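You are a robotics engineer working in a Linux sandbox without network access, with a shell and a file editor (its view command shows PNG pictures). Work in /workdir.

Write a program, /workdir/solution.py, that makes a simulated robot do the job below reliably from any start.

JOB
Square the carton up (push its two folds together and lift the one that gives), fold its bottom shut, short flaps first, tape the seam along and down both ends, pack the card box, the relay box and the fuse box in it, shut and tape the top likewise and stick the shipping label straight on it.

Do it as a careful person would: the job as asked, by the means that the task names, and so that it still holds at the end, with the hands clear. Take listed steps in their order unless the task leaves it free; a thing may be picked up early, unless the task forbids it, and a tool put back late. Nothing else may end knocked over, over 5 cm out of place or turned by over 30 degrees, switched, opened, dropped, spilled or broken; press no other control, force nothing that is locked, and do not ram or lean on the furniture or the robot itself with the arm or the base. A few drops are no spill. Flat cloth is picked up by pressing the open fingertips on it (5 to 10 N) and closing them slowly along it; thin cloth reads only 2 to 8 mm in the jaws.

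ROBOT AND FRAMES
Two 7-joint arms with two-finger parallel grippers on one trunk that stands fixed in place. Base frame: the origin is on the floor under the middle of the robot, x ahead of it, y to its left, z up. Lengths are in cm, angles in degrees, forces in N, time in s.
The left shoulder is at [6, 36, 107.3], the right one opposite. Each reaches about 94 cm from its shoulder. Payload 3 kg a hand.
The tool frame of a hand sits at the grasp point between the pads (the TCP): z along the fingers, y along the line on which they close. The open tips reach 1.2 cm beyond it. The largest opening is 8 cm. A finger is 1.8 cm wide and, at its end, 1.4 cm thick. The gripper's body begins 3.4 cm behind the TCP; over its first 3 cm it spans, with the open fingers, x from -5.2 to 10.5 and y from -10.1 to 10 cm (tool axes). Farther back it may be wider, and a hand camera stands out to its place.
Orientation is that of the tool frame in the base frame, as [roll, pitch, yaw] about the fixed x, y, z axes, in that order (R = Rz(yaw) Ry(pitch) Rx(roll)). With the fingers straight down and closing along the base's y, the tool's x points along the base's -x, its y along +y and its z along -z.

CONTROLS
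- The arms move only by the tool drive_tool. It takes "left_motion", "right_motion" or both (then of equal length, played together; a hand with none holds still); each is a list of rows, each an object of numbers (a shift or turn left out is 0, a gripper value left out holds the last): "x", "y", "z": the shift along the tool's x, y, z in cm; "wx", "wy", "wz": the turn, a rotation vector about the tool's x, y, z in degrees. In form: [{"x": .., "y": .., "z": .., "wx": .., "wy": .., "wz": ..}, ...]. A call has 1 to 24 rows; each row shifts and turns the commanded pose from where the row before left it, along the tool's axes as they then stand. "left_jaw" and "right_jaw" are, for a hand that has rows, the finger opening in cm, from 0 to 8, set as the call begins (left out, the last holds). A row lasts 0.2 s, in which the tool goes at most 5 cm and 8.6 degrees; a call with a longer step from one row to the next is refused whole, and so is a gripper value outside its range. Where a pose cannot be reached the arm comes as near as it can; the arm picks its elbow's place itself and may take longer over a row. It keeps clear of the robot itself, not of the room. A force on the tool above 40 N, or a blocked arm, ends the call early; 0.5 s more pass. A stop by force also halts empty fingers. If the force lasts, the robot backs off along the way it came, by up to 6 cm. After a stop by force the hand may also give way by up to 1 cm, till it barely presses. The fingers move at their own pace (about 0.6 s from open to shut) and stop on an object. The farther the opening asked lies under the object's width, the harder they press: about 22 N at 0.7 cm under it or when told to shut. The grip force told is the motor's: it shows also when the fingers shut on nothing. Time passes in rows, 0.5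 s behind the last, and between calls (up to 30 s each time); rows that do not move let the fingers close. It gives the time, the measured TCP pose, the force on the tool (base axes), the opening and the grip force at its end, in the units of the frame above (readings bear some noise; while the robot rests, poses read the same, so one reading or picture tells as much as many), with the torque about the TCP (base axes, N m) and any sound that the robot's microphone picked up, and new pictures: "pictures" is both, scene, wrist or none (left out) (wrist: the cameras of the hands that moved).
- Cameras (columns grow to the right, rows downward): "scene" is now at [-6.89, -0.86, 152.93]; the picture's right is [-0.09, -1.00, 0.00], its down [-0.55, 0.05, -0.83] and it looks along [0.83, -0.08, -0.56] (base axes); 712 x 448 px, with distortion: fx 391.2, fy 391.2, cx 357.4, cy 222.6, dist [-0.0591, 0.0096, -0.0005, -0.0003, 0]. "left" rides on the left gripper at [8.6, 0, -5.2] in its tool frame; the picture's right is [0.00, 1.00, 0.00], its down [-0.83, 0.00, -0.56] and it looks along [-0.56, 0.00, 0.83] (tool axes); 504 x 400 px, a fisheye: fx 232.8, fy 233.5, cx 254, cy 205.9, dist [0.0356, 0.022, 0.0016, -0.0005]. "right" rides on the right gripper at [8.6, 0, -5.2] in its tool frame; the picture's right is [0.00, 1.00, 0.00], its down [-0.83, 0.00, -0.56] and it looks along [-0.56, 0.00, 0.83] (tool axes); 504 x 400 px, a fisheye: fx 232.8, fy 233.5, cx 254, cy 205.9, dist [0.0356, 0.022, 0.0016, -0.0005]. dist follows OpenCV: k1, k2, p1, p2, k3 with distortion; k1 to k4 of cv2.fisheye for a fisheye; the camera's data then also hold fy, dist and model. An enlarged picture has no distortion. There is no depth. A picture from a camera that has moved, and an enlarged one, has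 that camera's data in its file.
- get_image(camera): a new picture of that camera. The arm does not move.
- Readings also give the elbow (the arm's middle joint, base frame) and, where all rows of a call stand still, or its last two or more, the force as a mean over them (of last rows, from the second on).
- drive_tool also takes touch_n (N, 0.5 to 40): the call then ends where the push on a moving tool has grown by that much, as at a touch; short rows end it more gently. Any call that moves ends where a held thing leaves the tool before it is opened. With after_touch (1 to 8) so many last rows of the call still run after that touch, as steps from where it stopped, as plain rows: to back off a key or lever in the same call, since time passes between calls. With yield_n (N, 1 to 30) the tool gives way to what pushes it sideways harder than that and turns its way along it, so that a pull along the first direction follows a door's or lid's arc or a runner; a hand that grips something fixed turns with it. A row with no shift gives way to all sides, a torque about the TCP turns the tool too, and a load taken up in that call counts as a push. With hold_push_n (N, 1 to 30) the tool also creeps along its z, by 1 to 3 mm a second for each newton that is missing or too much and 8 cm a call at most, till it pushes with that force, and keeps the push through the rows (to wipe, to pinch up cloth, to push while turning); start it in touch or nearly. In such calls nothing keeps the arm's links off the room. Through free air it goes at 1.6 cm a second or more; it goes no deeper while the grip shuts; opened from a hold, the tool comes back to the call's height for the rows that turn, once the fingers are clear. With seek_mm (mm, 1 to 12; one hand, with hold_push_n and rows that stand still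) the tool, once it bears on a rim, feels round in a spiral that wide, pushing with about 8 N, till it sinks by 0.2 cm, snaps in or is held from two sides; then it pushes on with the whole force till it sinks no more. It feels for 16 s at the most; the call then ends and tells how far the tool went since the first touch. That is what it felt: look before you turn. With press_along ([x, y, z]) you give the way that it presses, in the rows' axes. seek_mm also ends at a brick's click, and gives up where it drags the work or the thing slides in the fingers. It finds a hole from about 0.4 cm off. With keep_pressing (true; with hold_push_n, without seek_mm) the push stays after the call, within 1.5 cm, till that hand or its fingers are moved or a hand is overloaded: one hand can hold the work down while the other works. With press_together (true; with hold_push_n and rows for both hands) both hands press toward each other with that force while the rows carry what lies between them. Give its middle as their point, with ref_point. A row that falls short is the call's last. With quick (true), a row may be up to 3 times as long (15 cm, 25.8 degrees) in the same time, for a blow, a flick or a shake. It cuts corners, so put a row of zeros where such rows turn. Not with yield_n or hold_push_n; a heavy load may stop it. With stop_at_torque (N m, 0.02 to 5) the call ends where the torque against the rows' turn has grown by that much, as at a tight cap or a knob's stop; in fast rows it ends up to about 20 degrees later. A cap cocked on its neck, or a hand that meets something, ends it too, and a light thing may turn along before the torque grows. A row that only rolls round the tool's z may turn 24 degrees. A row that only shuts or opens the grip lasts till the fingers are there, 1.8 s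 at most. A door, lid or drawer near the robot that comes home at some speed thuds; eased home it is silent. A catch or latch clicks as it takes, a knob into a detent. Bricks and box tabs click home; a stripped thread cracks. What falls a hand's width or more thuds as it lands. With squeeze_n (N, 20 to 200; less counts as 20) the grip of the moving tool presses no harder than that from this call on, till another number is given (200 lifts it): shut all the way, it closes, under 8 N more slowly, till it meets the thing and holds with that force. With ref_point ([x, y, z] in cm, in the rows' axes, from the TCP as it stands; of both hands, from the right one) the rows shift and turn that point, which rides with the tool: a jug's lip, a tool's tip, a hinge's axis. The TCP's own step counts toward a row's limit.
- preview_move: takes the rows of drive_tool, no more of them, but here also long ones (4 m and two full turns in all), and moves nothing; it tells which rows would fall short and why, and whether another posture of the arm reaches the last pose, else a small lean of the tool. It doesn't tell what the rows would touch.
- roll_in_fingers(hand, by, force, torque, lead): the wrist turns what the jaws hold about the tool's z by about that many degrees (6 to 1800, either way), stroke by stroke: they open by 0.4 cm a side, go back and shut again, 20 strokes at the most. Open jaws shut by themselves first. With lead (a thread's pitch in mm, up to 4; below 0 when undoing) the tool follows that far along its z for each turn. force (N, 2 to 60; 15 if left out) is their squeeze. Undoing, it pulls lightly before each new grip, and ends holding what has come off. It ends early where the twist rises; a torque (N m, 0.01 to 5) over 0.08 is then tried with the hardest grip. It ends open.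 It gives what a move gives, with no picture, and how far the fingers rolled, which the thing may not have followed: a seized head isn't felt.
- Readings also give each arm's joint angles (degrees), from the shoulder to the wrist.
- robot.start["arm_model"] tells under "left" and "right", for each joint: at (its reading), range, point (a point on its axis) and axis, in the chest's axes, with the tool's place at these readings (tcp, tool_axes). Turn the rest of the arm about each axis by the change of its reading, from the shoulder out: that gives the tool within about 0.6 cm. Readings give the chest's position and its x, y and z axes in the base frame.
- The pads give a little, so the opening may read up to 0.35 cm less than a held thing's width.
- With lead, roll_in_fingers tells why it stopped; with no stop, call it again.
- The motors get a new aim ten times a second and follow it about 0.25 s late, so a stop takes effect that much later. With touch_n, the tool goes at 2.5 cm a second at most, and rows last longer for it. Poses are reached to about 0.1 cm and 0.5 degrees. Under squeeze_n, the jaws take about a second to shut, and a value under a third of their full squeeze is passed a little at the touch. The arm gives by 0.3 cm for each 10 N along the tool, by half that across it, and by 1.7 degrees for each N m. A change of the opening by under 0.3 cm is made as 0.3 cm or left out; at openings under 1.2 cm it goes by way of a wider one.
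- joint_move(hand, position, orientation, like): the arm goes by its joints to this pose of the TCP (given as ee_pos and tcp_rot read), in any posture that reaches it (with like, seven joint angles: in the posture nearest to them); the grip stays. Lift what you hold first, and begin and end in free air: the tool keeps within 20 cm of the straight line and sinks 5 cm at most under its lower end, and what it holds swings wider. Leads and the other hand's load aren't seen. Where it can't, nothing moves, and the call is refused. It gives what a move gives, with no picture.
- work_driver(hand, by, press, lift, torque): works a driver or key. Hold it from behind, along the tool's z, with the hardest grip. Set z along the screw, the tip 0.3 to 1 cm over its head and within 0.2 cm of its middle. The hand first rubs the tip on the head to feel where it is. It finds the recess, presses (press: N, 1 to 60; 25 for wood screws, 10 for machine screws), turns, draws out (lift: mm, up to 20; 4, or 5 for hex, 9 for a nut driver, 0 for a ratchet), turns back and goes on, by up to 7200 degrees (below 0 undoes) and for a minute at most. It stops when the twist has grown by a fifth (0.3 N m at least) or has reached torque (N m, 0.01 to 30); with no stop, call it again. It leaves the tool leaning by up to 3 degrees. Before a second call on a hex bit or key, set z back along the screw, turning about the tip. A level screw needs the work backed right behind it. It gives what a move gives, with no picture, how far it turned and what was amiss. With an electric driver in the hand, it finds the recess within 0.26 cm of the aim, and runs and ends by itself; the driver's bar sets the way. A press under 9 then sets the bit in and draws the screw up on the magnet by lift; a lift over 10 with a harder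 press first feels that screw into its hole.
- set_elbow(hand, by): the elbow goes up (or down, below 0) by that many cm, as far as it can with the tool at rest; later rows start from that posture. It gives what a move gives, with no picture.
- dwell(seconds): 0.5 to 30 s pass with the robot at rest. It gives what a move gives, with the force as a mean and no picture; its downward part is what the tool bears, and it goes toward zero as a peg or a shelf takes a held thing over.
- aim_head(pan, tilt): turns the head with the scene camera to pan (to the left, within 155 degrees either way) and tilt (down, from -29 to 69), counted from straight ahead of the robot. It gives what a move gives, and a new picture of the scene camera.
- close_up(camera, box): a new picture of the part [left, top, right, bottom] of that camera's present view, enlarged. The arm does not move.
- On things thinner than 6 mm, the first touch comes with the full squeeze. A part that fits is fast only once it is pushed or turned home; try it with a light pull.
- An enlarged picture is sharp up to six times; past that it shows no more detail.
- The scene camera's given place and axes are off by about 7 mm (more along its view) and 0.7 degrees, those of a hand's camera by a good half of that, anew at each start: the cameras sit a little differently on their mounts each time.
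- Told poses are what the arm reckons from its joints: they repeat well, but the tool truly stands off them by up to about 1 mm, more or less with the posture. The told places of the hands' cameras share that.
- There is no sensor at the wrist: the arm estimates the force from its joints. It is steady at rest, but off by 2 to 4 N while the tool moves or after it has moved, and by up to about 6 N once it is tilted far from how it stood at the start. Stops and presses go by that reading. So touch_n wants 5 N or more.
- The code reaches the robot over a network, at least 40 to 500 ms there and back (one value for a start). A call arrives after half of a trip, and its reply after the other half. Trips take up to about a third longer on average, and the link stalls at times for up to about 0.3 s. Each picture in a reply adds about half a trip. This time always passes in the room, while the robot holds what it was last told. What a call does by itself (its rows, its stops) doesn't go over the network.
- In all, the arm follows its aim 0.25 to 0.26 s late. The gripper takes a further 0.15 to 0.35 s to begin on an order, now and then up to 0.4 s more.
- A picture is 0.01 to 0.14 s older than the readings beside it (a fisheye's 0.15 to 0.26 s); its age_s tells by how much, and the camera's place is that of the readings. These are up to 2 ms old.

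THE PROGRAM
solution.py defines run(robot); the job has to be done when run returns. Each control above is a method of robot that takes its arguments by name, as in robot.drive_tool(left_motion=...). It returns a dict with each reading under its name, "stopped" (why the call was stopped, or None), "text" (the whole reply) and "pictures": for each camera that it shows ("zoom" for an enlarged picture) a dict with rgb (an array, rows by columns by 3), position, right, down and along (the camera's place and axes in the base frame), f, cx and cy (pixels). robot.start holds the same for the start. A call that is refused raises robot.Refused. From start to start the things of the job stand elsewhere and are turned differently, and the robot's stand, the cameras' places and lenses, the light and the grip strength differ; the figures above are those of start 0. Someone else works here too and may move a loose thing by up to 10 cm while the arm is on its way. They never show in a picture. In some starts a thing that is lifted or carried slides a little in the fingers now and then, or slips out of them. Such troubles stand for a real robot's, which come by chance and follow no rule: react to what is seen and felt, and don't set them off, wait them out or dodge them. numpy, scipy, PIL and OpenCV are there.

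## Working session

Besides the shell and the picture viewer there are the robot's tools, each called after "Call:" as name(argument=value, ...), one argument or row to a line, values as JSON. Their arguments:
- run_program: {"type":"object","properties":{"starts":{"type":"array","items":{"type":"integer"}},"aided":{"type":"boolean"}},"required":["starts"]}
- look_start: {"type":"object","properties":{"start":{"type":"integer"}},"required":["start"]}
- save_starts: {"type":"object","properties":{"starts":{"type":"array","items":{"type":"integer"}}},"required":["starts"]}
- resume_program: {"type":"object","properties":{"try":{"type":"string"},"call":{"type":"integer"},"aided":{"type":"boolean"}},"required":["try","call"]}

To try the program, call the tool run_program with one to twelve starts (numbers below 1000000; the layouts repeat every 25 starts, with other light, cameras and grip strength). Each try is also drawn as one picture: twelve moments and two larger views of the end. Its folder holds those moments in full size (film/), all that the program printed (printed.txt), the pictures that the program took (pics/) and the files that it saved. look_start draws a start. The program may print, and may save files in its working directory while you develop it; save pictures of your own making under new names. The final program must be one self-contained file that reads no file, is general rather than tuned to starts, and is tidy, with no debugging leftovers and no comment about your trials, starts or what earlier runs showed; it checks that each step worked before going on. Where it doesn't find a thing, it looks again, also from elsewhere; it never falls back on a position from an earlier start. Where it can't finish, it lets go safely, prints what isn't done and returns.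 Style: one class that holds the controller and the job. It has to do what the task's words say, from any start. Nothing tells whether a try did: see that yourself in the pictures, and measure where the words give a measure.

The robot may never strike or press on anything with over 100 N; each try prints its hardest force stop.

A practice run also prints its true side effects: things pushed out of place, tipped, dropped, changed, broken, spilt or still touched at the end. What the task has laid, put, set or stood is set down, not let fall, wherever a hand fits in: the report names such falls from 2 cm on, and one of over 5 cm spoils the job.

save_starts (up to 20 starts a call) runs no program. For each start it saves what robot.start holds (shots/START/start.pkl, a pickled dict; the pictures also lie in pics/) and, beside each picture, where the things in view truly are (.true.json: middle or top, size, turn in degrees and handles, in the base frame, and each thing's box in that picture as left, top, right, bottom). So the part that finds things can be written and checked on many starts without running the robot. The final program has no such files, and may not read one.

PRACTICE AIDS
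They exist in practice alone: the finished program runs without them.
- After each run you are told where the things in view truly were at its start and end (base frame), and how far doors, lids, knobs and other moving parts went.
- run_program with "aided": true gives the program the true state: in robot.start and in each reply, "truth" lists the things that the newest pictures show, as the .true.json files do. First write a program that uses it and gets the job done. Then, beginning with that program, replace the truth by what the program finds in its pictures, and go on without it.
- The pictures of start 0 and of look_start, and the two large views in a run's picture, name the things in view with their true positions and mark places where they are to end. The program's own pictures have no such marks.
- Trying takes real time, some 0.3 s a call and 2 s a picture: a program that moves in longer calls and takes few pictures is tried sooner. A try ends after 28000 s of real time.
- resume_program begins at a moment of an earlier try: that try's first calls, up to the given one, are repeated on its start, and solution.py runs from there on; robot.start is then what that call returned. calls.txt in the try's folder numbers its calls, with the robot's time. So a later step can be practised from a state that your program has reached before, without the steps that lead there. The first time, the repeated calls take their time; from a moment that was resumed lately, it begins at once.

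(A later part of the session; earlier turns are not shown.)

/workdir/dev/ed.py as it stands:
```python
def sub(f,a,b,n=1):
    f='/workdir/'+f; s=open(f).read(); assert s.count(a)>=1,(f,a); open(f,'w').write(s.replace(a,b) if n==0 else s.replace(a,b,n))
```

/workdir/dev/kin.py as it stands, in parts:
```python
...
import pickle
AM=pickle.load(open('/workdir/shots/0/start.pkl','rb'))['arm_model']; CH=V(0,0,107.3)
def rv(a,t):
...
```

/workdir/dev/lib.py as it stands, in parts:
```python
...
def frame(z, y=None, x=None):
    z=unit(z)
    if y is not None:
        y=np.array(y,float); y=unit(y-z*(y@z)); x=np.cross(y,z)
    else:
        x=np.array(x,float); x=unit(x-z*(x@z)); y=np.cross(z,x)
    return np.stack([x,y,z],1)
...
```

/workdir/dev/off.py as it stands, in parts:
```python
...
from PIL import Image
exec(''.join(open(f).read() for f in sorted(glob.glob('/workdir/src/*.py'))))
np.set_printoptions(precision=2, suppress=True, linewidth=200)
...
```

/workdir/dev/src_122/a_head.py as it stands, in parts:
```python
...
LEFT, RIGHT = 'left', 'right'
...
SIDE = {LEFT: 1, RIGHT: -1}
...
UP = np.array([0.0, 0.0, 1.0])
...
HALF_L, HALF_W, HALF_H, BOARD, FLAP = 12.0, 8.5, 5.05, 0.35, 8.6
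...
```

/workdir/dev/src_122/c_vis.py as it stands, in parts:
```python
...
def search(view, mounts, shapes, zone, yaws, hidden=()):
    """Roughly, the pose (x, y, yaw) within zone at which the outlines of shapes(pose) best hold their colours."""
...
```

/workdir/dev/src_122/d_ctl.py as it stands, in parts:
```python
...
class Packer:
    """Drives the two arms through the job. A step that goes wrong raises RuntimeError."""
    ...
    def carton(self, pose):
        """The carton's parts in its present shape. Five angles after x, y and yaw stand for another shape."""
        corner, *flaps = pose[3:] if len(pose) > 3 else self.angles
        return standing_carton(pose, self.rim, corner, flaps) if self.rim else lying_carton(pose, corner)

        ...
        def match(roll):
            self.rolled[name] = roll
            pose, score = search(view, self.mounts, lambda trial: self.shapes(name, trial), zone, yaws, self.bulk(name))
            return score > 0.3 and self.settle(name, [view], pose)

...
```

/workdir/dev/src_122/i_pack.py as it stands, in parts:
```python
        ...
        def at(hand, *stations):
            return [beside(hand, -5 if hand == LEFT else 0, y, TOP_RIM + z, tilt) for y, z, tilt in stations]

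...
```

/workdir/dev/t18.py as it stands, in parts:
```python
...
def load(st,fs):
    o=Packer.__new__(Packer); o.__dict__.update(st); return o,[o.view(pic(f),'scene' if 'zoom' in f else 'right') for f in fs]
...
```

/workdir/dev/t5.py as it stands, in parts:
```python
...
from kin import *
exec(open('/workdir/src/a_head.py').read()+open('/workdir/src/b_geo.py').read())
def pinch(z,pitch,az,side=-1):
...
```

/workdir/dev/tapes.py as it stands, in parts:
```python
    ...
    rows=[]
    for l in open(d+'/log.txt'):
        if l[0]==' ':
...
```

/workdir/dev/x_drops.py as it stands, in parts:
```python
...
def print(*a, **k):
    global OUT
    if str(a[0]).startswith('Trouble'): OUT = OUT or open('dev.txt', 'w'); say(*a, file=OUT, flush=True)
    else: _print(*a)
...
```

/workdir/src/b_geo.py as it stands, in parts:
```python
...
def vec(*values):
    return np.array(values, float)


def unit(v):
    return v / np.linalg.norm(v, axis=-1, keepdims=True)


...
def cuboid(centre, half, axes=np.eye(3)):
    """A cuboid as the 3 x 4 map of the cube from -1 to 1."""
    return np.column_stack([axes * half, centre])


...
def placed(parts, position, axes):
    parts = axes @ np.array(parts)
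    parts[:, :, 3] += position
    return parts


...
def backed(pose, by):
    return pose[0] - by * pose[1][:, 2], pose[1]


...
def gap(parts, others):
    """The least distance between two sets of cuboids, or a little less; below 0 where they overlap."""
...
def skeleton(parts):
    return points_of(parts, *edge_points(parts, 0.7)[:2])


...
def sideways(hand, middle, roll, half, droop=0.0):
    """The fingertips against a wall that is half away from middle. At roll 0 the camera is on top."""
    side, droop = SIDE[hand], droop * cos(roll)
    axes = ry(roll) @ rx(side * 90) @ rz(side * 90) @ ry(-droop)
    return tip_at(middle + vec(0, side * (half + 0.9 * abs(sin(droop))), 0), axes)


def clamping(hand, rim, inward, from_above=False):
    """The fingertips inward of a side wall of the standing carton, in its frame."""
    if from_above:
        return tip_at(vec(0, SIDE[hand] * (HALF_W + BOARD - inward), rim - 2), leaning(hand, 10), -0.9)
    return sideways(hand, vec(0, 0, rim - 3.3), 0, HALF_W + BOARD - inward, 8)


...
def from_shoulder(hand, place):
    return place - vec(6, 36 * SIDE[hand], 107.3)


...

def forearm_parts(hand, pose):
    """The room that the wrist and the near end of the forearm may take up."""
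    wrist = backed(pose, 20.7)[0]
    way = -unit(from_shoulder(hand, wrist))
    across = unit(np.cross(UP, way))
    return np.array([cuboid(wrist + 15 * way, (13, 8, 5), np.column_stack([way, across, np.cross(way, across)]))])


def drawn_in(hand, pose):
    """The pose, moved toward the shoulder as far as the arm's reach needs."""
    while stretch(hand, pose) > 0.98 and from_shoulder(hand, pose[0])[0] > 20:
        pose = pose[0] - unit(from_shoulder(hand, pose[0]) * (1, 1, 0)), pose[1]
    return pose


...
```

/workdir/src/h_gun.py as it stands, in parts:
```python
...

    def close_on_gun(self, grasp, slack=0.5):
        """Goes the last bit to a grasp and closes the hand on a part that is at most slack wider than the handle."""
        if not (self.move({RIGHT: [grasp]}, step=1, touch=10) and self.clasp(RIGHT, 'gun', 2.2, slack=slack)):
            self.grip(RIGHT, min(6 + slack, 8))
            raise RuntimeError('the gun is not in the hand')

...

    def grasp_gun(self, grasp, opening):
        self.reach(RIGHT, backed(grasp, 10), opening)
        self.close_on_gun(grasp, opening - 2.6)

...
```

```bash
cd /workdir && cat dev/off.py; cat > dev/t27.py <<'E'
import sys,glob,pickle,re
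exec(''.join(open(f).read() for f in sorted(glob.glob('/workdir/src/*.py'))))
np.set_printoptions(precision=1,suppress=True,linewidth=200)
st=pickle.load(open(sorted(glob.glob('/workdir/shots/*/start.pkl'))[0],'rb'))
M=st['arm_model']['right']; 
if len(sys.argv)<2: print(M)
for d in sorted(glob.glob('/workdir/runs/12[4-9]_*')):
    try: at,_=pickle.load(open(d+'/at.pkl','rb'))
    except Exception: continue
    L=open(d+'/log.txt').read().split('\n')
    for i,l in enumerate(L):
        if 'close_on_gun' in l and 'grasp_gun' in l and 'clasp' not in l and '<grip' not in l:
            n=int(l.split()[0]); s=at[n]; P=Packer.__new__(Packer); P.__dict__.update(s)
            pose=s['aim'][RIGHT]; g=gap(forearm_parts(RIGHT,pose),P.carton(P.things['carton']))
            lean=re.search(r'up to (\d+)',L[i+1]) if 'leant' in L[i+1] else None
            if g<6 or lean: print(d[14:],n,pose[0],'z',pose[1][:,2].round(2),'gap %.1f'%g,'rim',P.rim,P.things['carton'],l[l.index('q['):],lean and lean[1])
E
python3 dev/t27.py
```

```text
# offline replay of vision on a try's pictures
import glob, json, pickle, os, sys
from PIL import Image
exec(''.join(open(f).read() for f in sorted(glob.glob('/workdir/src/*.py'))))
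np.set_printoptions(precision=2, suppress=True, linewidth=200)
def pic(f):
    c = json.load(open(f[:-3] + 'json')); return dict({k: np.array(v) if isinstance(v, list) else v for k, v in c.items()}, rgb=np.array(Image.open(f).convert('RGB')))
class Off(Packer):
    def __init__(self, run):
        self.d = glob.glob(f'/workdir/runs/{run}*')[0]
        class R: start = {h + k: v for h in HANDS for k, v in (('_tcp_rot', (180, 0, 0)), ('_ee_pos', (40, 0, 110)))}
        super().__init__(R); self.files = sorted(glob.glob(self.d + '/pics/*.png')); self.queue = [f for f in self.files if '/000_' not in f]
        if os.path.exists(self.d + '/cal.pkl'): self.__dict__.update(pickle.load(open(self.d + '/cal.pkl', 'rb')))
        else:
            self.calibrate()
            profile = np.nanmedian(colours_at(self.head, self.mounts, floor_plan((49, -12), (140, 350), 0.1))[..., 1], 1)
            self.front = 49 + 0.1 * np.argmax(profile[:-6] - profile[6:])
            pickle.dump({k: self.__dict__[k] for k in ('mounts', 'grey', 'front')}, open(self.d + '/cal.pkl', 'wb'))
        self.things = {}
    def park(self, *a): pass
    def visit(self, *a): pass
    def call(self, control, **a): return {'pictures': {'scene': pic(self.queue.pop(0))}}
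    def look(self, hand): return self.view(pic(self.queue.pop(0)), hand)
    def zoom(self, p): return self.view(pic(self.queue.pop(0)), 'scene')
    def get(self, n):
        f = [f for f in self.files if f.split('/')[-1].startswith('%03d_' % n)][0]; k = f.split('_')[-1][:-4]
        return self.view(pic(f), 'scene' if k == 'zoom' else k)
def draw(v, mounts, partsets, found=(), crop=None, size=500):
    pts = np.vstack([skeleton(p) for p in partsets]); u, w = pixels(v, mounts, pts if crop is None else crop)
    cu, cw, r = (u.min() + u.max()) / 2, (w.min() + w.max()) / 2, max(np.ptp(u), np.ptp(w)) * 0.6; s = size / 2 / r
    im = cv2.warpAffine(v['rgb'], np.array([[s, 0, size / 2 - s * cu], [0, s, size / 2 - s * cw]]), (size, size), flags=cv2.INTER_CUBIC)
    eye = eye_of(v, mounts)[0]; P = []
    for parts in partsets:
        number, place, axis = edge_points(parts, 0.25); p = points_of(parts, number, place)
        nrm = unit(np.cross(parts[number, :, axis], p - eye)); A, B = (pierced(parts, eye, p + sd * 0.01 * nrm) for sd in (1, -1)); P.append(p[A != B])
    for Q, col in [(np.vstack(P), (0, 0, 255))] + [(f, (0, 255, 0)) for f in found]:
        for a, b in zip(*pixels(v, mounts, Q)): cv2.circle(im, (int(np.clip(size / 2 + s * (a - cu), -9, 9999)), int(np.clip(size / 2 + s * (b - cw), -9, 9999))), 1, col, -1)
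    return im
def sheet(ims, cols=4, f='/workdir/pics/s.png'):
    ims = ims + [ims[0] * 0] * (-len(ims) % cols); Image.fromarray(np.vstack([np.hstack(ims[i:i + cols]) for i in range(0, len(ims), cols)])).save(f)
{'at': [7.6, -17.81, 8.34, 136.04, 2.91, 61.69, 14.18], 'range': [[-164.0, 164.0], [-99.0, 99.0], [-164.0, 164.0], [6.0, 174.0], [-164.0, 164.0], [-33.0, 179.0], [-209.0, 119.0]], 'point': [[6.0, -36.0, 0.0], [6.0, -36.0, 0.0], [-3.58, -37.28, 30.09], [3.96, -35.06, 32.58], [40.42, -25.43, 21.58], [40.42, -25.43, 21.58], [48.94, -23.27, 10.87]], 'axis': [[0.0, 0.0, 1.0], [-0.1323, 0.9912, 0.0], [-0.3032, -0.0405, 0.9521], [-0.2678, 0.9624, -0.0444], [0.8531, 0.2155, -0.4752], [-0.2447, 0.9696, 0.0003], [-0.0012, 0.0, -1.0]], 'slides': [False, False, False, False, False, False, False], 'tcp': [48.92, -23.27, 0.87], 'tool_axes': [[-1.0, 0.0002, 0.0012], [0.0002, 1.0, 0.0], [-0.0012, 0.0, -1.0]]}
125_start108 301 [ 81.7 -39.   76. ] z [ 0.1  0.1 -1. ] gap 2.9 rim 92.7 [ 66.9 -19.3  -6.6] q[ -6  61   4  71   1  45 -44] None
125_start108 418 [ 88.6 -15.1  81.3] z [ 0.3  0.2 -0.9] gap 3.2 rim 92.7 [62.4 -2.3 -6.1] q[   7   71   11   50    0   39 -136] None
125_start108 439 [ 89.4 -14.1  81.8] z [ 0.3  0.2 -0.9] gap 2.2 rim 92.7 [62.4 -2.3 -6.2] q[   9   73   10   46   -4   39 -124] 6
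125_start108 460 [ 90.2 -13.4  81.5] z [ 0.4  0.2 -0.9] gap 0.9 rim 92.7 [62.4 -2.5 -5.6] q[  12   76    6   40   -2   38 -118] 27
125_start108 481 [ 91.  -13.3  81.4] z [ 0.4  0.4 -0.8] gap 2.3 rim 92.7 [62.4 -2.5 -5.5] q[   5   79   20   42    1   33 -133] 6
125_start13 299 [ 86.  -22.6  76.1] z [ 0.1  0.1 -1. ] gap 5.3 rim 92.7 [62.2 -2.  -5.9] q[  8  77   3  40   0  58 -30] None
125_start13 320 [ 86.1 -22.7  76. ] z [ 0.1  0.1 -1. ] gap 5.3 rim 92.7 [62.2 -2.  -5.9] q[  8  79   3  38  -1  59 -30] None
125_start13 341 [ 86.2 -22.8  76.1] z [ 0.1  0.1 -1. ] gap 5.3 rim 92.7 [62.2 -2.  -5.9] q[  8  78   3  38  -1  59 -30] None
125_start13 362 [ 86.2 -22.9  76.1] z [ 0.1  0.1 -1. ] gap 5.4 rim 92.7 [62.2 -2.  -5.9] q[  8  78   3  39  -1  58 -31] None
125_start16 263 [74.2 10.8 80.8] z [ 0.2  0.1 -1. ] gap 2.6 rim 92.7 [ 67.5 -20.2 -13.4] q[  26   70   17   52  -24   49 -177] None
125_start16 300 [74.2 10.5 80.6] z [ 0.2  0.1 -1. ] gap 2.6 rim 92.7 [ 67.5 -20.2 -13.4] q[  26   69   17   52  -25   49 -178] None
125_start16 337 [74.3 10.2 80.5] z [ 0.2  0.1 -1. ] gap 2.3 rim 92.7 [ 67.4 -20.1 -13.4] q[  20   71   29   52  -38   51 -176] None
125_start16 374 [74.7 10.2 80.4] z [ 0.2  0.1 -1. ] gap 2.2 rim 92.7 [ 67.5 -20.2 -13.4] q[  21   73   27   49  -36   52 -178] None
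125_start16 412 [75.  10.1 80.4] z [ 0.2  0.1 -1. ] gap 2.1 rim 92.7 [ 67.4 -20.2 -13.4] q[  21   74   28   48  -37   53 -180] None
125_start16 450 [75.2  9.8 80.2] z [ 0.2  0.1 -1. ] gap 1.7 rim 92.7 [ 67.4 -20.2 -13.4] q[  19   78   36   42  -43   58 -184] None
125_start19 253 [ 90.1 -20.   77.2] z [ 0.4  0.1 -0.9] gap 3.1 rim 92.7 [62.7 -2.3 -6.1] q[11 77  0 46  4 35 59] 7
125_start4 334 [ 86.7 -14.5  80.3] z [ 0.2  0.3 -0.9] gap 2.6 rim 92.7 [62.3 -2.2 -6. ] q[   5   68   15   57   -3   38 -145] None
126_start4 336 [ 94.2 -21.1  82.4] z [ 0.6 -0.1 -0.8] gap 1.2 rim 92.7 [62.2 -2.2 -5.9] q[  15   79  -11   41  -12   25 -148] 5
127_start108 310 [ 82.3 -21.8  77.1] z [ 0.  0. -1.] gap 3.3 rim 92.7 [62.2 -2.1 -6.1] q[  -1   68   19   58  -21   56 -180] None
127_start108 331 [ 81.5 -24.8  77.3] z [-0.  0. -1.] gap 6.0 rim 92.7 [62.2 -2.1 -6.1] q[ -13   70   36   62  -38   60 -180] None
127_start108 352 [ 89.8 -19.6  77.3] z [ 0.4 -0.  -0.9] gap 0.4 rim 92.7 [62.2 -2.1 -6.2] q[ 15  75  -7  50  -2  32 -45] 22
127_start111 282 [ 82.2 -35.7  83. ] z [-0.1 -0.  -1. ] gap 0.2 rim 92.7 [ 65.9 -21.  -15.6] q[ 4 60 -6 59  4 66 70] None
127_start13 453 [ 93.4 -22.6  82.4] z [ 0.5 -0.  -0.9] gap 3.5 rim 92.7 [62.3 -2.2 -5.6] q[  11   78   -4   38   -6   36 -154] None
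127_start19 321 [ 94.8 -22.5  82.2] z [ 0.6  0.1 -0.8] gap 4.7 rim 92.7 [62.7 -2.2 -6.2] q[   7   79    2   42  -10   19 -171] None
127_start4 224 [ 83.9 -39.8  83.2] z [-0.  0. -1.] gap 5.0 rim 92.7 [ 66.3 -20.3  -9.7] q[ -14   65   22   54  -22   66 -178] None
127_start4 377 [ 93.1 -20.8  82.5] z [ 0.5  0.  -0.9] gap 3.5 rim 92.7 [62.4 -2.1 -5.8] q[  10   77    0   39   -7   34 -168] 11
127_start6 323 [ 96.6 -29.1  88.6] z [ 0.6  0.1 -0.8] gap 1.0 rim 92.7 [ 67.4 -19.8  -6.8] q[  -3   76   18   38  -20   28 -177] None
127_start6 353 [ 75.9 -40.1  78.2] z [-0.1  0.1 -1. ] gap 3.6 rim 92.7 [ 64.9 -18.9  -8.3] q[ -10   51    7   84   -4   48 -170] None
127_start9 365 [ 87.6 -33.7  77.9] z [ 0.2 -0.4 -0.9] gap 2.4 rim 92.7 [62.5 -7.  -5.6] q[ 18  66 -20  57  -6  49 -44] 46
127_start9 405 [ 85.8 -36.3  77.9] z [ 0.2 -0.4 -0.9] gap 4.3 rim 92.7 [62.6 -7.7 -2.8] q[ 15  67 -18  63  -9  44 -44] None
```

```bash
cd /workdir && cat > dev/t28.py <<'E'
import sys,glob,pickle,re
exec(''.join(open(f).read() for f in sorted(glob.glob('/workdir/src/*.py'))))
np.set_printoptions(precision=1,suppress=True,linewidth=200)
st=pickle.load(open(sorted(glob.glob('/workdir/shots/*/start.pkl'))[0],'rb')); M=st['arm_model']['right']
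def fk(q):
    P=np.array(M['point']+[M['tcp']],float); A=np.array(M['axis'],float)
    for i in range(7):
        R=Rotation.from_rotvec(A[i]*(q[i]-M['at'][i]),degrees=True).as_matrix()
        P[i+1:]=(P[i+1:]-P[i])@R.T+P[i]; A[i+1:]=A[i+1:]@R.T
    return P+(0,0,107.3),A
for d in sorted(glob.glob('/workdir/runs/12[4-9]_*')):
    try: at,_=pickle.load(open(d+'/at.pkl','rb'))
    except Exception: continue
    L=open(d+'/log.txt').read().split('\n')
    for i,l in enumerate(L):
        if 'close_on_gun' in l and 'grasp_gun' in l and 'clasp' not in l and '<grip' not in l:
            n=int(l.split()[0]); s=at[n]; P=Packer.__new__(Packer); P.__dict__.update(s)
            pose=s['aim'][RIGHT]; C=P.carton(P.things['carton']); g=gap(forearm_parts(RIGHT,pose),C)
            lean=re.search(r'up to (\d+)',L[i+1]) if 'leant' in L[i+1] else None
            q=vec(*l[l.index('q[')+2:-1].split()); J,A=fk(q); F=np.column_stack([-A[4],A[5],np.cross(-A[4],A[5])])
            pts=(skeleton(C)-J[4])@F; pts=pts[(pts[:,0]>-6)&(pts[:,0]<38)]
            if not len(pts): continue
            k=np.argmin(np.hypot(pts[:,1],pts[:,2])); k2=np.argmin(np.hypot(pts[:,1]-7,pts[:,2]))
            way=-unit(from_shoulder(RIGHT,J[4]))
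            if g<6 or lean: print(d[14:],n,'gap %.1f'%g,'near',pts[k],'near7',pts[k2],'axis',F[:,0].round(2)*10,'model',way*10,'lat',F[:,1]*10,lean and lean[1])
E
python3 dev/t28.py
```

```text
125_start108 301 gap 2.9 near [-5.9 10.7  0.1] near7 [-5.9 10.7  0.1] axis [-7.4  0.1  6.7] model [-9.8  0.6  1.7] lat [0.8 9.9 0.7] None
125_start108 418 gap 3.2 near [-4.2  7.9  5.5] near7 [-3.4 10.1  3.8] axis [-8.3 -2.5  5. ] model [-9.7 -2.1  1.4] lat [-1.8  9.7  1.8] None
125_start108 439 gap 2.2 near [-3.5  7.1  4.7] near7 [-2.8  9.5  2.6] axis [-8.4 -2.6  4.7] model [-9.6 -2.3  1.4] lat [-2.4  9.7  1.1] 6
125_start108 460 gap 0.9 near [-2.8  6.   4.7] near7 [-2.1  8.8  2. ] axis [-8.6 -2.5  4.3] model [-9.6 -2.4  1.3] lat [-2.5  9.7  0.7] 27
125_start108 481 gap 2.3 near [-2.6  6.9  3.7] near7 [-2.1  8.2  3.1] axis [-8.3 -3.   4.8] model [-9.6 -2.2  1.8] lat [-1.4  9.3  3.5] 6
125_start13 299 gap 5.3 near [-1.6 12.7  4.4] near7 [-1.5 12.9  4. ] axis [-8.8 -1.6  4.5] model [-9.8 -1.6  1.5] lat [-1.5  9.9  0.5] None
125_start13 320 gap 5.3 near [-1.1 12.9  3.1] near7 [-1.1 12.9  3.1] axis [-8.8 -1.6  4.5] model [-9.7 -1.6  1.7] lat [-1.6  9.9  0.4] None
125_start13 341 gap 5.3 near [-1.4 12.9  4.3] near7 [-1.3 13.   4. ] axis [-8.9 -1.6  4.4] model [-9.8 -1.6  1.5] lat [-1.6  9.9  0.4] None
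125_start13 362 gap 5.4 near [-1.4 12.8  3.6] near7 [-1.3 13.   3.3] axis [-8.8 -1.6  4.5] model [-9.7 -1.6  1.6] lat [-1.6  9.9  0.4] None
125_start16 263 gap 2.6 near [11.7 -6.3  9.9] near7 [ 7.9 -4.  11.5] axis [-6.5 -5.7  5. ] model [-8.2 -5.6  1.3] lat [-6.9  7.1 -0.8] None
125_start16 300 gap 2.6 near [13.2 -6.9 10.4] near7 [ 7.6 -3.6 12.6] axis [-6.6 -5.8  4.8] model [-8.2 -5.6  1.1] lat [-7.   7.1 -1. ] None
125_start16 337 gap 2.3 near [15.  -5.5  9.6] near7 [ 8.2 -2.3 12. ] axis [-6.3 -6.3  4.5] model [-8.3 -5.5  1.1] lat [-7.5  6.6 -1.1] None
125_start16 374 gap 2.2 near [15.4 -5.5  8.5] near7 [ 8.7 -1.8 11.3] axis [-6.5 -6.2  4.5] model [-8.3 -5.4  1.2] lat [-7.2  6.8 -1.1] None
125_start16 412 gap 2.1 near [15.8 -5.7  8.1] near7 [ 9. -2. 11.] axis [-6.4 -6.2  4.5] model [-8.3 -5.4  1.3] lat [-7.3  6.8 -1. ] None
125_start16 450 gap 1.7 near [16.5 -5.   7.4] near7 [11.8 -2.6  9.7] axis [-6.7 -6.5  3.7] model [-8.4 -5.3  1.2] lat [-7.2  6.9 -0.8] None
125_start19 253 gap 3.1 near [-1.7 10.2  0.5] near7 [-1.7 10.2  0.5] axis [-8.2 -1.6  5.4] model [-9.6 -1.9  2.1] lat [-1.5  9.9  0.6] 7
125_start4 334 gap 2.6 near [-5.4  7.1  4.3] near7 [-4.5  9.4  2.6] axis [-7.9 -2.9  5.5] model [-9.7 -2.2  1.4] lat [-2.1  9.6  2. ] None
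126_start4 336 gap 1.2 near [-0.4 10.4 -3.3] near7 [-1.1 10.9 -2.1] axis [-8.7 -1.   4.9] model [-9.6 -1.8  1.9] lat [-3.1  8.8 -3.6] 5
127_start108 310 gap 3.3 near [-5.7 12.6  2.4] near7 [-5.7 12.6  2.4] axis [-8.  -2.6  5.4] model [-9.8 -1.5  1.4] lat [-3.1  9.5  0. ] None
127_start108 331 gap 6.0 near [-5.9 16.4  2.7] near7 [-5.9 16.4  2.7] axis [-7.8 -3.5  5.1] model [-9.8 -1.1  1.4] lat [-3.9  9.2  0.3] None
127_start108 352 gap 0.4 near [-1.4  9.6 -1.7] near7 [-2.3  9.8 -0.5] axis [-8.1 -1.2  5.7] model [-9.6 -2.   2.1] lat [-2.4  9.6 -1.5] 22
127_start111 282 gap 0.2 near [-4.2  6.8  6.2] near7 [-3.8  8.6  4.4] axis [-8.8  0.3  4.8] model [-10.   -0.1   0.4] lat [ 0.2 10.  -0.3] None
127_start13 453 gap 3.5 near [-1.2 12.8  1.7] near7 [-1.2 12.8  1.7] axis [-8.9 -1.3  4.4] model [-9.7 -1.6  1.5] lat [-2.2  9.6 -1.6] None
127_start19 321 gap 4.7 near [-0.7 14.2 -2.1] near7 [-1.4 14.4 -0.9] axis [-8.5 -1.3  5.1] model [-9.7 -1.3  2.1] lat [-2.2  9.7 -1.1] None
127_start4 224 gap 5.0 near [-6.  10.3  8.2] near7 [-5.5 12.7  5.6] axis [-9.  -0.9  4.3] model [-10.    0.6   0.5] lat [-1. 10.  0.] None
127_start4 377 gap 3.5 near [-1.8 12.2  2.8] near7 [-1.7 12.3  2.4] axis [-8.9 -1.6  4.4] model [-9.7 -1.7  1.4] lat [-2.3  9.7 -1.1] 11
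127_start6 323 gap 1.0 near [-3.5  4.   3.9] near7 [-3.   7.4  0.2] axis [-9.1 -1.4  3.8] model [-9.9 -0.6  1. ] lat [-1.6  9.9 -0.2] None
127_start6 353 gap 3.6 near [-5.8 12.6  4.8] near7 [-5.8 12.6  4.8] axis [-7.1  0.   7. ] model [-9.9  0.9  1.2] lat [ 0.5 10.   0.5] None
127_start9 365 gap 2.4 near [-2.6 12.1  2.3] near7 [-2.4 12.2  1.9] axis [-8.7  0.2  5. ] model [-9.9 -1.3  1. ] lat [-2.1  9.  -4. ] 46
127_start9 405 gap 4.3 near [-1.2 12.8 -4.5] near7 [ 0.5 13.4 -3.3] axis [-7.9  0.7  6. ] model [-9.8 -0.8  1.7] lat [-2.2  8.9 -4. ] None
```

```bash
cd /workdir && cp -r src dev/src_127 && cat > /tmp/e.py <<'E'
exec(open('/workdir/dev/ed.py').read())
s=open('src/b_geo.py').read()
a=s[s.index('def forearm_parts'):s.index('def drawn_in')]
sub('src/b_geo.py',a,'''def forearm_parts(hand, pose):
    """About the room that the wrist, which bulges to the inner side, and the near end of the forearm take up."""
    back, fingers = backed(pose, 20.7)[0], pose[1][:, 2]
    way = unit(0.3 * UP - unit(from_shoulder(hand, back)))
    across = unit(np.cross(fingers, way))
    parts = [cuboid((0, -4 * SIDE[hand], 0), (4.5, 9.5, 4.5)), cuboid((14, 0, 0), (10, 7, 5))]
    return placed(parts, back + 8.8 * np.cross(across, fingers), np.column_stack([way, across, np.cross(way, across)]))


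''')
sub('src/b_geo.py','''    return sideways(hand, vec(0, 0, rim - 3.3), 0, HALF_W + BOARD - inward, 8)''','''    return sideways(hand, vec(-4, 0, rim - 3.3), 0, HALF_W + BOARD - inward, 8)''')
sub('src/b_geo.py','''    """The fingertips inward of a side wall of the standing carton, in its frame."""''','''    """The fingertips inward of a side wall of the standing carton, in its frame. The hands keep short of the label."""''')
E
python3 /tmp/e.py && python3 dev/t27.py x | cut -c1-150; cat dev/t24.py
```

```text
125_start108 301 [ 81.7 -39.   76. ] z [ 0.1  0.1 -1. ] gap -3.0 rim 92.7 [ 66.9 -19.3  -6.6] q[ -6  61   4  71   1  45 -44] None
125_start108 418 [ 88.6 -15.1  81.3] z [ 0.3  0.2 -0.9] gap -2.6 rim 92.7 [62.4 -2.3 -6.1] q[   7   71   11   50    0   39 -136] None
125_start108 439 [ 89.4 -14.1  81.8] z [ 0.3  0.2 -0.9] gap -4.3 rim 92.7 [62.4 -2.3 -6.2] q[   9   73   10   46   -4   39 -124] 6
125_start108 460 [ 90.2 -13.4  81.5] z [ 0.4  0.2 -0.9] gap -5.8 rim 92.7 [62.4 -2.5 -5.6] q[  12   76    6   40   -2   38 -118] 27
125_start108 481 [ 91.  -13.3  81.4] z [ 0.4  0.4 -0.8] gap -2.0 rim 92.7 [62.4 -2.5 -5.5] q[   5   79   20   42    1   33 -133] 6
125_start13 299 [ 86.  -22.6  76.1] z [ 0.1  0.1 -1. ] gap -0.6 rim 92.7 [62.2 -2.  -5.9] q[  8  77   3  40   0  58 -30] None
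125_start13 320 [ 86.1 -22.7  76. ] z [ 0.1  0.1 -1. ] gap -0.6 rim 92.7 [62.2 -2.  -5.9] q[  8  79   3  38  -1  59 -30] None
125_start13 341 [ 86.2 -22.8  76.1] z [ 0.1  0.1 -1. ] gap -0.5 rim 92.7 [62.2 -2.  -5.9] q[  8  78   3  38  -1  59 -30] None
125_start13 362 [ 86.2 -22.9  76.1] z [ 0.1  0.1 -1. ] gap -0.5 rim 92.7 [62.2 -2.  -5.9] q[  8  78   3  39  -1  58 -31] None
125_start13 383 [ 86.3 -22.9  76.1] z [ 0.2  0.2 -1. ] gap 0.2 rim 92.7 [62.2 -2.  -5.9] q[  4  70   7  58   2  40 -35] None
125_start13 404 [ 86.4 -23.   76.1] z [ 0.2  0.2 -1. ] gap 0.4 rim 92.7 [62.2 -2.  -5.9] q[  4  70   8  58   2  40 -36] None
125_start16 263 [74.2 10.8 80.8] z [ 0.2  0.1 -1. ] gap 4.0 rim 92.7 [ 67.5 -20.2 -13.4] q[  26   70   17   52  -24   49 -177] None
125_start16 300 [74.2 10.5 80.6] z [ 0.2  0.1 -1. ] gap 3.9 rim 92.7 [ 67.5 -20.2 -13.4] q[  26   69   17   52  -25   49 -178] None
125_start16 337 [74.3 10.2 80.5] z [ 0.2  0.1 -1. ] gap 3.6 rim 92.7 [ 67.4 -20.1 -13.4] q[  20   71   29   52  -38   51 -176] None
125_start16 374 [74.7 10.2 80.4] z [ 0.2  0.1 -1. ] gap 3.7 rim 92.7 [ 67.5 -20.2 -13.4] q[  21   73   27   49  -36   52 -178] None
125_start16 412 [75.  10.1 80.4] z [ 0.2  0.1 -1. ] gap 3.5 rim 92.7 [ 67.4 -20.2 -13.4] q[  21   74   28   48  -37   53 -180] None
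125_start16 450 [75.2  9.8 80.2] z [ 0.2  0.1 -1. ] gap 3.5 rim 92.7 [ 67.4 -20.2 -13.4] q[  19   78   36   42  -43   58 -184] None
125_start19 253 [ 90.1 -20.   77.2] z [ 0.4  0.1 -0.9] gap -2.9 rim 92.7 [62.7 -2.3 -6.1] q[11 77  0 46  4 35 59] 7
125_start4 334 [ 86.7 -14.5  80.3] z [ 0.2  0.3 -0.9] gap -3.0 rim 92.7 [62.3 -2.2 -6. ] q[   5   68   15   57   -3   38 -145] None
125_start4 355 [ 91.5 -21.5  89.1] z [ 0.4  0.1 -0.9] gap 4.2 rim 92.7 [62.3 -2.2 -5.8] q[  9  65   2  50   0  42 -86] None
126_start4 336 [ 94.2 -21.1  82.4] z [ 0.6 -0.1 -0.8] gap -2.5 rim 92.7 [62.2 -2.2 -5.9] q[  15   79  -11   41  -12   25 -148] 5
127_start0 246 [ 65.4 -48.4  77.3] z [-0.  -0.1 -1. ] gap 4.7 rim 92.7 [ 66.2 -20.3 -12.7] q[ -6  38  -5 112   0  32  30] None
127_start0 355 [ 93.  -27.7  82.5] z [ 0.5  0.  -0.9] gap 3.8 rim 92.7 [62.4 -2.1 -5.6] q[   1   71    8   52  -15   27 -169] None
127_start108 310 [ 82.3 -21.8  77.1] z [ 0.  0. -1.] gap -1.9 rim 92.7 [62.2 -2.1 -6.1] q[  -1   68   19   58  -21   56 -180] None
127_start108 331 [ 81.5 -24.8  77.3] z [-0.  0. -1.] gap 0.3 rim 92.7 [62.2 -2.1 -6.1] q[ -13   70   36   62  -38   60 -180] None
127_start108 352 [ 89.8 -19.6  77.3] z [ 0.4 -0.  -0.9] gap -4.2 rim 92.7 [62.2 -2.1 -6.2] q[ 15  75  -7  50  -2  32 -45] 22
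127_start111 225 [ 63.7 -47.3  77.3] z [-0.  -0.1 -1. ] gap 4.0 rim 92.7 [ 67.  -20.4  -9.7] q[ -9  36  -2 116  -4  29  37] None
127_start111 282 [ 82.2 -35.7  83. ] z [-0.1 -0.  -1. ] gap -0.1 rim 92.7 [ 65.9 -21.  -15.6] q[ 4 60 -6 59  4 66 70] None
127_start111 335 [ 91.1 -32.6  82.9] z [ 0.4  0.1 -0.9] gap 3.7 rim 92.7 [62.4 -7.3 -5.9] q[ -15   70   28   57  -28   35 -189] None
127_start111 489 [ 91.6 -30.9  77.2] z [ 0.3  0.1 -0.9] gap 1.4 rim 92.7 [62.5 -7.1 -5.6] q[  -7   82   25   38  -29   43 -181] None
127_start111 783 [ 86.9 -38.8  77.9] z [ 0.1 -0.  -1. ] gap 1.2 rim 84.3 [ 68.2 -19.9  -5.4] q[  -6   69    7   54   -9   48 -173] None
127_start13 453 [ 93.4 -22.6  82.4] z [ 0.5 -0.  -0.9] gap -0.4 rim 92.7 [62.3 -2.2 -5.6] q[  11   78   -4   38   -6   36 -154] None
127_start19 321 [ 94.8 -22.5  82.2] z [ 0.6  0.1 -0.8] gap -0.2 rim 92.7 [62.7 -2.2 -6.2] q[   7   79    2   42  -10   19 -171] None
127_start4 224 [ 83.9 -39.8  83.2] z [-0.  0. -1.] gap 1.0 rim 92.7 [ 66.3 -20.3  -9.7] q[ -14   65   22   54  -22   66 -178] None
127_start4 377 [ 93.1 -20.8  82.5] z [ 0.5  0.  -0.9] gap -1.7 rim 92.7 [62.4 -2.1 -5.8] q[  10   77    0   39   -7   34 -168] 11
127_start4 714 [ 57.8 -41.3  77.2] z [-0. -0. -1.] gap 4.9 rim 84.3 [ 67.6 -20.2  -7.2] q[ -5  29  -1 130  -4  23  48] None
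127_start6 224 [ 63.3 -43.6  77.3] z [-0. -0. -1.] gap 1.1 rim 92.7 [ 65.9 -20.3 -11.3] q[ -6  34  -2 118  -2  28  38] None
127_start6 302 [ 80.6 -32.1  78.5] z [ 0.2  0.6 -0.8] gap 4.3 rim 92.7 [ 67.4 -19.8  -6.8] q[ -22   59   24   82   33   39 -150] None
127_start6 323 [ 96.6 -29.1  88.6] z [ 0.6  0.1 -0.8] gap -4.4 rim 92.7 [ 67.4 -19.8  -6.8] q[  -3   76   18   38  -20   28 -177] None
127_start6 353 [ 75.9 -40.1  78.2] z [-0.1  0.1 -1. ] gap -0.5 rim 92.7 [ 64.9 -18.9  -8.3] q[ -10   51    7   84   -4   48 -170] None
127_start6 704 [ 87.3 -39.4  77.9] z [ 0.1 -0.  -1. ] gap 1.4 rim 84.3 [ 68.3 -19.8  -7. ] q[  -4   71    2   50   -4   50 -166] None
127_start9 365 [ 87.6 -33.7  77.9] z [ 0.2 -0.4 -0.9] gap -1.0 rim 92.7 [62.5 -7.  -5.6] q[ 18  66 -20  57  -6  49 -44] 46
127_start9 405 [ 85.8 -36.3  77.9] z [ 0.2 -0.4 -0.9] gap 0.3 rim 92.7 [62.6 -7.7 -2.8] q[ 15  67 -18  63  -9  44 -44] None
127_start9 754 [ 59.2 -42.3  77.2] z [-0. -0. -1.] gap 5.5 rim 84.3 [ 67.9 -20.1  -8.3] q[ -5  30  -2 128  -4  23  36] None
import glob,pickle,time
exec(''.join(open(f).read() for f in sorted(glob.glob('/workdir/src/*.py'))))
np.set_printoptions(precision=1, suppress=True)
o=Packer.__new__(Packer); o.angles=vec(90,45,90,45,90); o.rolled=dict.fromkeys(ZONES,0); o.missed=set(); o.front=54.9; o.bench=vec(67.7,-20,-6.5)
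for l in open('/workdir/dev/far_poses.txt'):
    v=list(map(float,l.split())); p,A=vec(*v[:3]),Rotation.from_euler('xyz',v[3:6],degrees=True).as_matrix()
    o.rim=BOTTOM_RIM
    o.things={'carton':o.bench,'label':vec(88,6,-8)}
    t=time.time(); s=[]
    for _ in range(4):
        r=o.plan_gun_grasp(p,A,o.things['carton'])
        if r: s.append((r[0],*map(float,r[1][1:]))); break
        m=o.plan_room(p,A); s.append(m)
        if not m: break
        o.things['carton']=m[0]
    print(v[:6],s,round(time.time()-t,1))
```

```bash
cd /workdir && python3 - <<'E'
import re,glob
out=[]
for d in sorted(glob.glob('runs/127_*')):
    for l in open(d+'/dev.txt'):
        m=re.match(r'  spot #\d+ \[(.*?)\] \[(.*?)\]',l)
        if m and float(m[1].split()[0])>76 and float(m[1].split()[1])>-48: out.append(' '.join(m[1].split()+m[2].split()))
open('dev/far2.txt','w').write('\n'.join(dict.fromkeys(out))+'\n'); print(len(out))
E
sed 's/far_poses.txt/far2.txt/' dev/t24.py > dev/t29.py; sed 's#/workdir/src/#/workdir/dev/src_127/#' dev/t29.py > /tmp/t29old.py; (python3 dev/t29.py > /tmp/new.txt &  python3 /tmp/t29old.py > /tmp/old.txt; wait); paste -d'\n' /tmp/old.txt /tmp/new.txt | cut -c1-200
```

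```text
38
[97.5, -27.5, 82.0, -90.0, 31.0, -177.0] [(array([62.4, -2. , -6. ]), False), ('roll', 3.8, 0.0, 0.0, 0.0, 90.0, 0.0)] 0.7
[97.5, -27.5, 82.0, -90.0, 31.0, -177.0] [(array([62.4, -2. , -6. ]), False), ('roll', 3.8, 0.0, 0.0, 0.0, 90.0, 0.0)] 0.7
[97.5, -27.4, 82.0, -90.0, 31.0, -177.0] [(array([62.4, -2. , -6. ]), False), ('roll', 3.8, 0.0, 0.0, 0.0, 90.0, 0.0)] 0.7
[97.5, -27.4, 82.0, -90.0, 31.0, -177.0] [(array([62.4, -2. , -6. ]), False), ('roll', 3.8, 0.0, 0.0, 0.0, 90.0, 0.0)] 0.7
[84.2, -37.5, 78.9, -90.0, -21.0, 176.0] [('roller', 0.3, 0.0, -20.0, 270.0, 90.0, 0.0)] 0.4
[84.2, -37.5, 78.9, -90.0, -21.0, 176.0] [('roller', 0.3, 0.0, -20.0, 270.0, 90.0, 0.0)] 0.4
[84.0, -44.1, 78.8, -91.0, -21.0, 93.0] [('handle', 0.2, 0.0, -20.0, 0.0, 90.0, 0.0)] 0.0
[84.0, -44.1, 78.8, -91.0, -21.0, 93.0] [('handle', 0.2, 0.0, -20.0, 0.0, 90.0, 0.0)] 0.0
[95.4, -14.2, 77.0, -0.0, 1.0, -130.0] [(array([62.4, -2. , -6. ]), False), ('roller', 0.3, -32.0, 0.0, 0.0, 0.0, 0.0)] 0.4
[95.4, -14.2, 77.0, -0.0, 1.0, -130.0] [(array([62.4, -2. , -6. ]), False), ('roller', 0.3, 0.0, -20.0, 180.0, 0.0, 0.0)] 0.4
[95.3, -14.3, 77.0, -0.0, 1.0, -130.0] [(array([62.4, -2. , -6. ]), False), ('roller', 0.3, -32.0, 0.0, 0.0, 0.0, 0.0)] 0.4
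[95.3, -14.3, 77.0, -0.0, 1.0, -130.0] [(array([62.4, -2. , -6. ]), False), ('roller', 0.3, 0.0, -20.0, 180.0, 0.0, 0.0)] 0.4
[93.8, -16.1, 77.1, -1.0, 1.0, -125.0] [(array([62.4, -2. , -6. ]), False), ('roller', 0.3, -32.0, 0.0, 0.0, 0.0, 0.0)] 0.4
[93.8, -16.1, 77.1, -1.0, 1.0, -125.0] [(array([62.4, -2. , -6. ]), False), ('roller', 0.3, -32.0, 0.0, 0.0, 0.0, 0.0)] 0.4
[88.3, -25.7, 77.0, 0.0, 1.0, -120.0] [('roller', 0.3, 0.0, -20.0, 180.0, 0.0, 0.0)] 0.1
[88.3, -25.7, 77.0, 0.0, 1.0, -120.0] [('roller', 0.3, 0.0, -30.0, 180.0, 0.0, 0.0)] 0.1
[84.9, -37.3, 78.9, -90.0, -21.0, 175.0] [('roll', 3.8, 0.0, -20.0, 0.0, 90.0, 0.0)] 0.3
[84.9, -37.3, 78.9, -90.0, -21.0, 175.0] [('roller', 0.3, 0.0, -20.0, 270.0, 90.0, 0.0)] 0.4
[82.1, -43.1, 78.9, -90.0, -21.0, 88.0] [('handle', 0.2, 0.0, -20.0, 0.0, 90.0, 0.0)] 0.0
[82.1, -43.1, 78.9, -90.0, -21.0, 88.0] [('handle', 0.2, 0.0, -20.0, 0.0, 90.0, 0.0)] 0.0
[96.3, -30.8, 81.3, -89.0, 15.0, -161.0] [('roll', 3.8, 0.0, -10.0, 0.0, 90.0, 0.0)] 0.1
[96.3, -30.8, 81.3, -89.0, 15.0, -161.0] [('roller', 0.3, 0.0, 10.0, 270.0, 90.0, -22.0)] 0.2
[95.3, -31.2, 82.0, -89.0, 25.0, -160.0] [('roll', 3.8, 0.0, 0.0, 0.0, 90.0, 0.0)] 0.1
[95.3, -31.2, 82.0, -89.0, 25.0, -160.0] [('roller', 0.3, 0.0, 20.0, 270.0, 90.0, -22.0)] 0.2
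[95.3, -31.2, 82.0, -89.0, 25.0, -161.0] [('roller', 0.3, 0.0, 20.0, 270.0, 90.0, 0.0)] 0.2
[95.3, -31.2, 82.0, -89.0, 25.0, -161.0] [('roller', 0.3, 0.0, 20.0, 270.0, 90.0, -22.0)] 0.2
[88.0, -33.3, 77.0, 2.0, 0.0, -168.0] [(array([62.4, -2. , -6. ]), False), ('handle', 0.2, 0.0, -20.0, 0.0, 0.0, 0.0)] 0.6
[88.0, -33.3, 77.0, 2.0, 0.0, -168.0] [(array([62.4, -2. , -6. ]), False), ('handle', 0.2, 0.0, -20.0, 0.0, 0.0, 0.0)] 0.6
[88.0, -33.3, 77.0, 1.0, 1.0, -169.0] [(array([62.4, -2. , -6. ]), False), ('handle', 0.2, 0.0, -20.0, 0.0, 0.0, 0.0)] 0.6
[88.0, -33.3, 77.0, 1.0, 1.0, -169.0] [(array([62.4, -2. , -6. ]), False), ('handle', 0.2, 0.0, -20.0, 0.0, 0.0, 0.0)] 0.6
[78.9, -38.0, 79.0, -90.0, -21.0, 174.0] [('handle', 0.2, 0.0, -30.0, 0.0, 90.0, 0.0)] 0.0
[78.9, -38.0, 79.0, -90.0, -21.0, 174.0] [('handle', 0.2, 0.0, -30.0, 0.0, 90.0, -22.0)] 0.1
[81.6, -32.4, 82.7, -91.0, 48.0, -122.0] [('handle', 0.2, 0.0, 0.0, 180.0, 90.0, -22.0)] 0.1
[81.6, -32.4, 82.7, -91.0, 48.0, -122.0] [('handle', 0.2, 0.0, 0.0, 180.0, 90.0, -22.0)] 0.1
[97.6, -23.4, 82.3, -85.0, 26.0, 167.0] [(array([62.4, -2. , -6. ]), False), ('roll', 3.8, 0.0, -10.0, 0.0, 90.0, 0.0)] 0.5
[97.6, -23.4, 82.3, -85.0, 26.0, 167.0] [(array([62.4, -2. , -6. ]), False), ('roller', 0.3, 0.0, 20.0, 270.0, 90.0, -22.0)] 0.7
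[97.9, -23.3, 81.8, -94.0, 29.0, 168.0] [(array([62.4, -2. , -6. ]), False), ('roll', 3.8, 0.0, 0.0, 0.0, 90.0, 0.0)] 0.5
[97.9, -23.3, 81.8, -94.0, 29.0, 168.0] [(array([62.4, -2. , -6. ]), False), ('roll', 3.8, 0.0, -20.0, 0.0, 90.0, 0.0)] 0.6
[100.3, -21.9, 81.4, -90.0, 20.0, -174.0] [(array([62.4, -2. , -6. ]), False), ('roll', 3.8, 0.0, -20.0, 0.0, 90.0, 0.0)] 0.6
[100.3, -21.9, 81.4, -90.0, 20.0, -174.0] [(array([62.4, -2. , -6. ]), False), ('roller', 0.3, 0.0, 10.0, 90.0, 90.0, 0.0)] 0.7
[100.3, -21.9, 81.5, -90.0, 20.0, -174.0] [(array([62.4, -2. , -6. ]), False), ('roll', 3.8, 0.0, -20.0, 0.0, 90.0, 0.0)] 0.6
[100.3, -21.9, 81.5, -90.0, 20.0, -174.0] [(array([62.4, -2. , -6. ]), False), ('roller', 0.3, 0.0, 10.0, 90.0, 90.0, 0.0)] 0.6
[90.3, -31.3, 79.0, -90.0, -21.0, -163.0] [('roller', 0.3, 0.0, -30.0, 270.0, 90.0, 0.0)] 0.2
[90.3, -31.3, 79.0, -90.0, -21.0, -163.0] [('roller', 0.3, 0.0, -30.0, 270.0, 90.0, 0.0)] 0.2
[86.9, -36.7, 79.0, -90.0, -21.0, -162.0] [('roller', 0.3, 0.0, -20.0, 90.0, 90.0, 0.0)] 0.2
[86.9, -36.7, 79.0, -90.0, -21.0, -162.0] [('roller', 0.3, 0.0, -20.0, 90.0, 90.0, 0.0)] 0.2
[87.5, -39.6, 79.0, -91.0, -22.0, -176.0] [('roll', 3.8, 0.0, -20.0, 0.0, 90.0, 0.0)] 0.2
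[87.5, -39.6, 79.0, -91.0, -22.0, -176.0] [('roll', 3.8, 0.0, -20.0, 0.0, 90.0, 0.0)] 0.2
[97.7, -20.7, 82.1, -89.0, 28.0, -177.0] [(array([62.4, -2. , -6. ]), False), ('roll', 3.8, 0.0, -10.0, 0.0, 90.0, 0.0)] 0.5
[97.7, -20.7, 82.1, -89.0, 28.0, -177.0] [(array([62.4, -2. , -6. ]), False), ('roller', 0.3, 0.0, 20.0, 90.0, 90.0, -22.0)] 0.7
[97.7, -20.6, 81.9, -90.0, 30.0, -177.0] [(array([62.4, -2. , -6. ]), False), ('roll', 3.8, 0.0, 0.0, 0.0, 90.0, 0.0)] 0.6
[97.7, -20.6, 81.9, -90.0, 30.0, -177.0] [(array([62.4, -2. , -6. ]), False), ('roller', 0.3, 0.0, 20.0, 90.0, 90.0, -22.0)] 0.7
[79.9, -40.4, 78.9, -90.0, -21.0, 82.0] [('handle', 0.2, 0.0, -20.0, 0.0, 90.0, 0.0)] 0.0
[79.9, -40.4, 78.9, -90.0, -21.0, 82.0] [('handle', 0.2, 0.0, -20.0, 0.0, 90.0, 0.0)] 0.0
[94.8, -29.2, 82.5, -91.0, 36.0, -170.0] [('roller', 0.3, 0.0, 10.0, 270.0, 90.0, -35.0)] 0.3
[94.8, -29.2, 82.5, -91.0, 36.0, -170.0] [('roller', 0.3, 0.0, 10.0, 270.0, 90.0, -35.0)] 0.3
[94.1, -29.3, 82.8, -91.0, 49.0, -174.0] [('handle', 0.2, 0.0, 10.0, 0.0, 90.0, 0.0)] 0.0
[94.1, -29.3, 82.8, -91.0, 49.0, -174.0] [('handle', 0.2, 0.0, 0.0, 0.0, 90.0, -22.0)] 0.1
[89.6, -46.2, 76.8, -180.0, -4.0, 136.0] [('roller', 0.3, 0.0, 0.0, 0.0, 180.0, 0.0)] 0.1
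[89.6, -46.2, 76.8, -180.0, -4.0, 136.0] [('roller', 0.3, 0.0, 10.0, 0.0, 180.0, 0.0)] 0.1
[79.6, -37.4, 79.0, -91.0, -21.0, 165.0] [('handle', 0.2, 0.0, -30.0, 0.0, 90.0, 0.0)] 0.0
[79.6, -37.4, 79.0, -91.0, -21.0, 165.0] [('handle', 0.2, 0.0, -30.0, 0.0, 90.0, -22.0)] 0.1
[80.1, -41.4, 79.0, -90.0, -21.0, 83.0] [('handle', 0.2, 0.0, -20.0, 0.0, 90.0, 0.0)] 0.0
[80.1, -41.4, 79.0, -90.0, -21.0, 83.0] [('handle', 0.2, 0.0, -20.0, 0.0, 90.0, 0.0)] 0.0
[99.5, -17.1, 79.0, -90.0, -21.0, -130.0] [(array([62.4, -2. , -6. ]), False), ('roller', 0.3, 0.0, -50.0, 90.0, 90.0, 0.0)] 0.5
[99.5, -17.1, 79.0, -90.0, -21.0, -130.0] [(array([62.4, -2. , -6. ]), False), ('roller', 0.3, 0.0, -50.0, 90.0, 90.0, 0.0)] 0.5
[99.5, -17.2, 79.1, -91.0, -21.0, -130.0] [(array([62.4, -2. , -6. ]), False), ('roller', 0.3, 0.0, -50.0, 90.0, 90.0, 0.0)] 0.5
[99.5, -17.2, 79.1, -91.0, -21.0, -130.0] [(array([62.4, -2. , -6. ]), False), ('roller', 0.3, 0.0, -50.0, 90.0, 90.0, 0.0)] 0.5
[82.7, -40.1, 79.0, -89.0, -21.0, -128.0] [('roller', 0.3, 0.0, -20.0, 90.0, 90.0, 0.0)] 0.3
[82.7, -40.1, 79.0, -89.0, -21.0, -128.0] [('roller', 0.3, 0.0, -20.0, 90.0, 90.0, 0.0)] 0.3
[82.6, -40.1, 79.0, -89.0, -21.0, -128.0] [('roller', 0.3, 0.0, -20.0, 90.0, 90.0, 0.0)] 0.3
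[82.6, -40.1, 79.0, -89.0, -21.0, -128.0] [('roller', 0.3, 0.0, -20.0, 90.0, 90.0, 0.0)] 0.3
[80.9, -42.8, 79.0, -89.0, -21.0, -128.0] [('roll', 3.8, 0.0, 0.0, 180.0, 90.0, 0.0)] 0.2
[80.9, -42.8, 79.0, -89.0, -21.0, -128.0] [('roller', 0.3, 0.0, -20.0, 90.0, 90.0, 0.0)] 0.3
[85.9, -43.3, 78.9, -91.0, -21.0, 95.0] [('handle', 0.2, 0.0, -20.0, 0.0, 90.0, -22.0)] 0.0
[85.9, -43.3, 78.9, -91.0, -21.0, 95.0] [('handle', 0.2, 0.0, -20.0, 0.0, 90.0, -22.0)] 0.0
```

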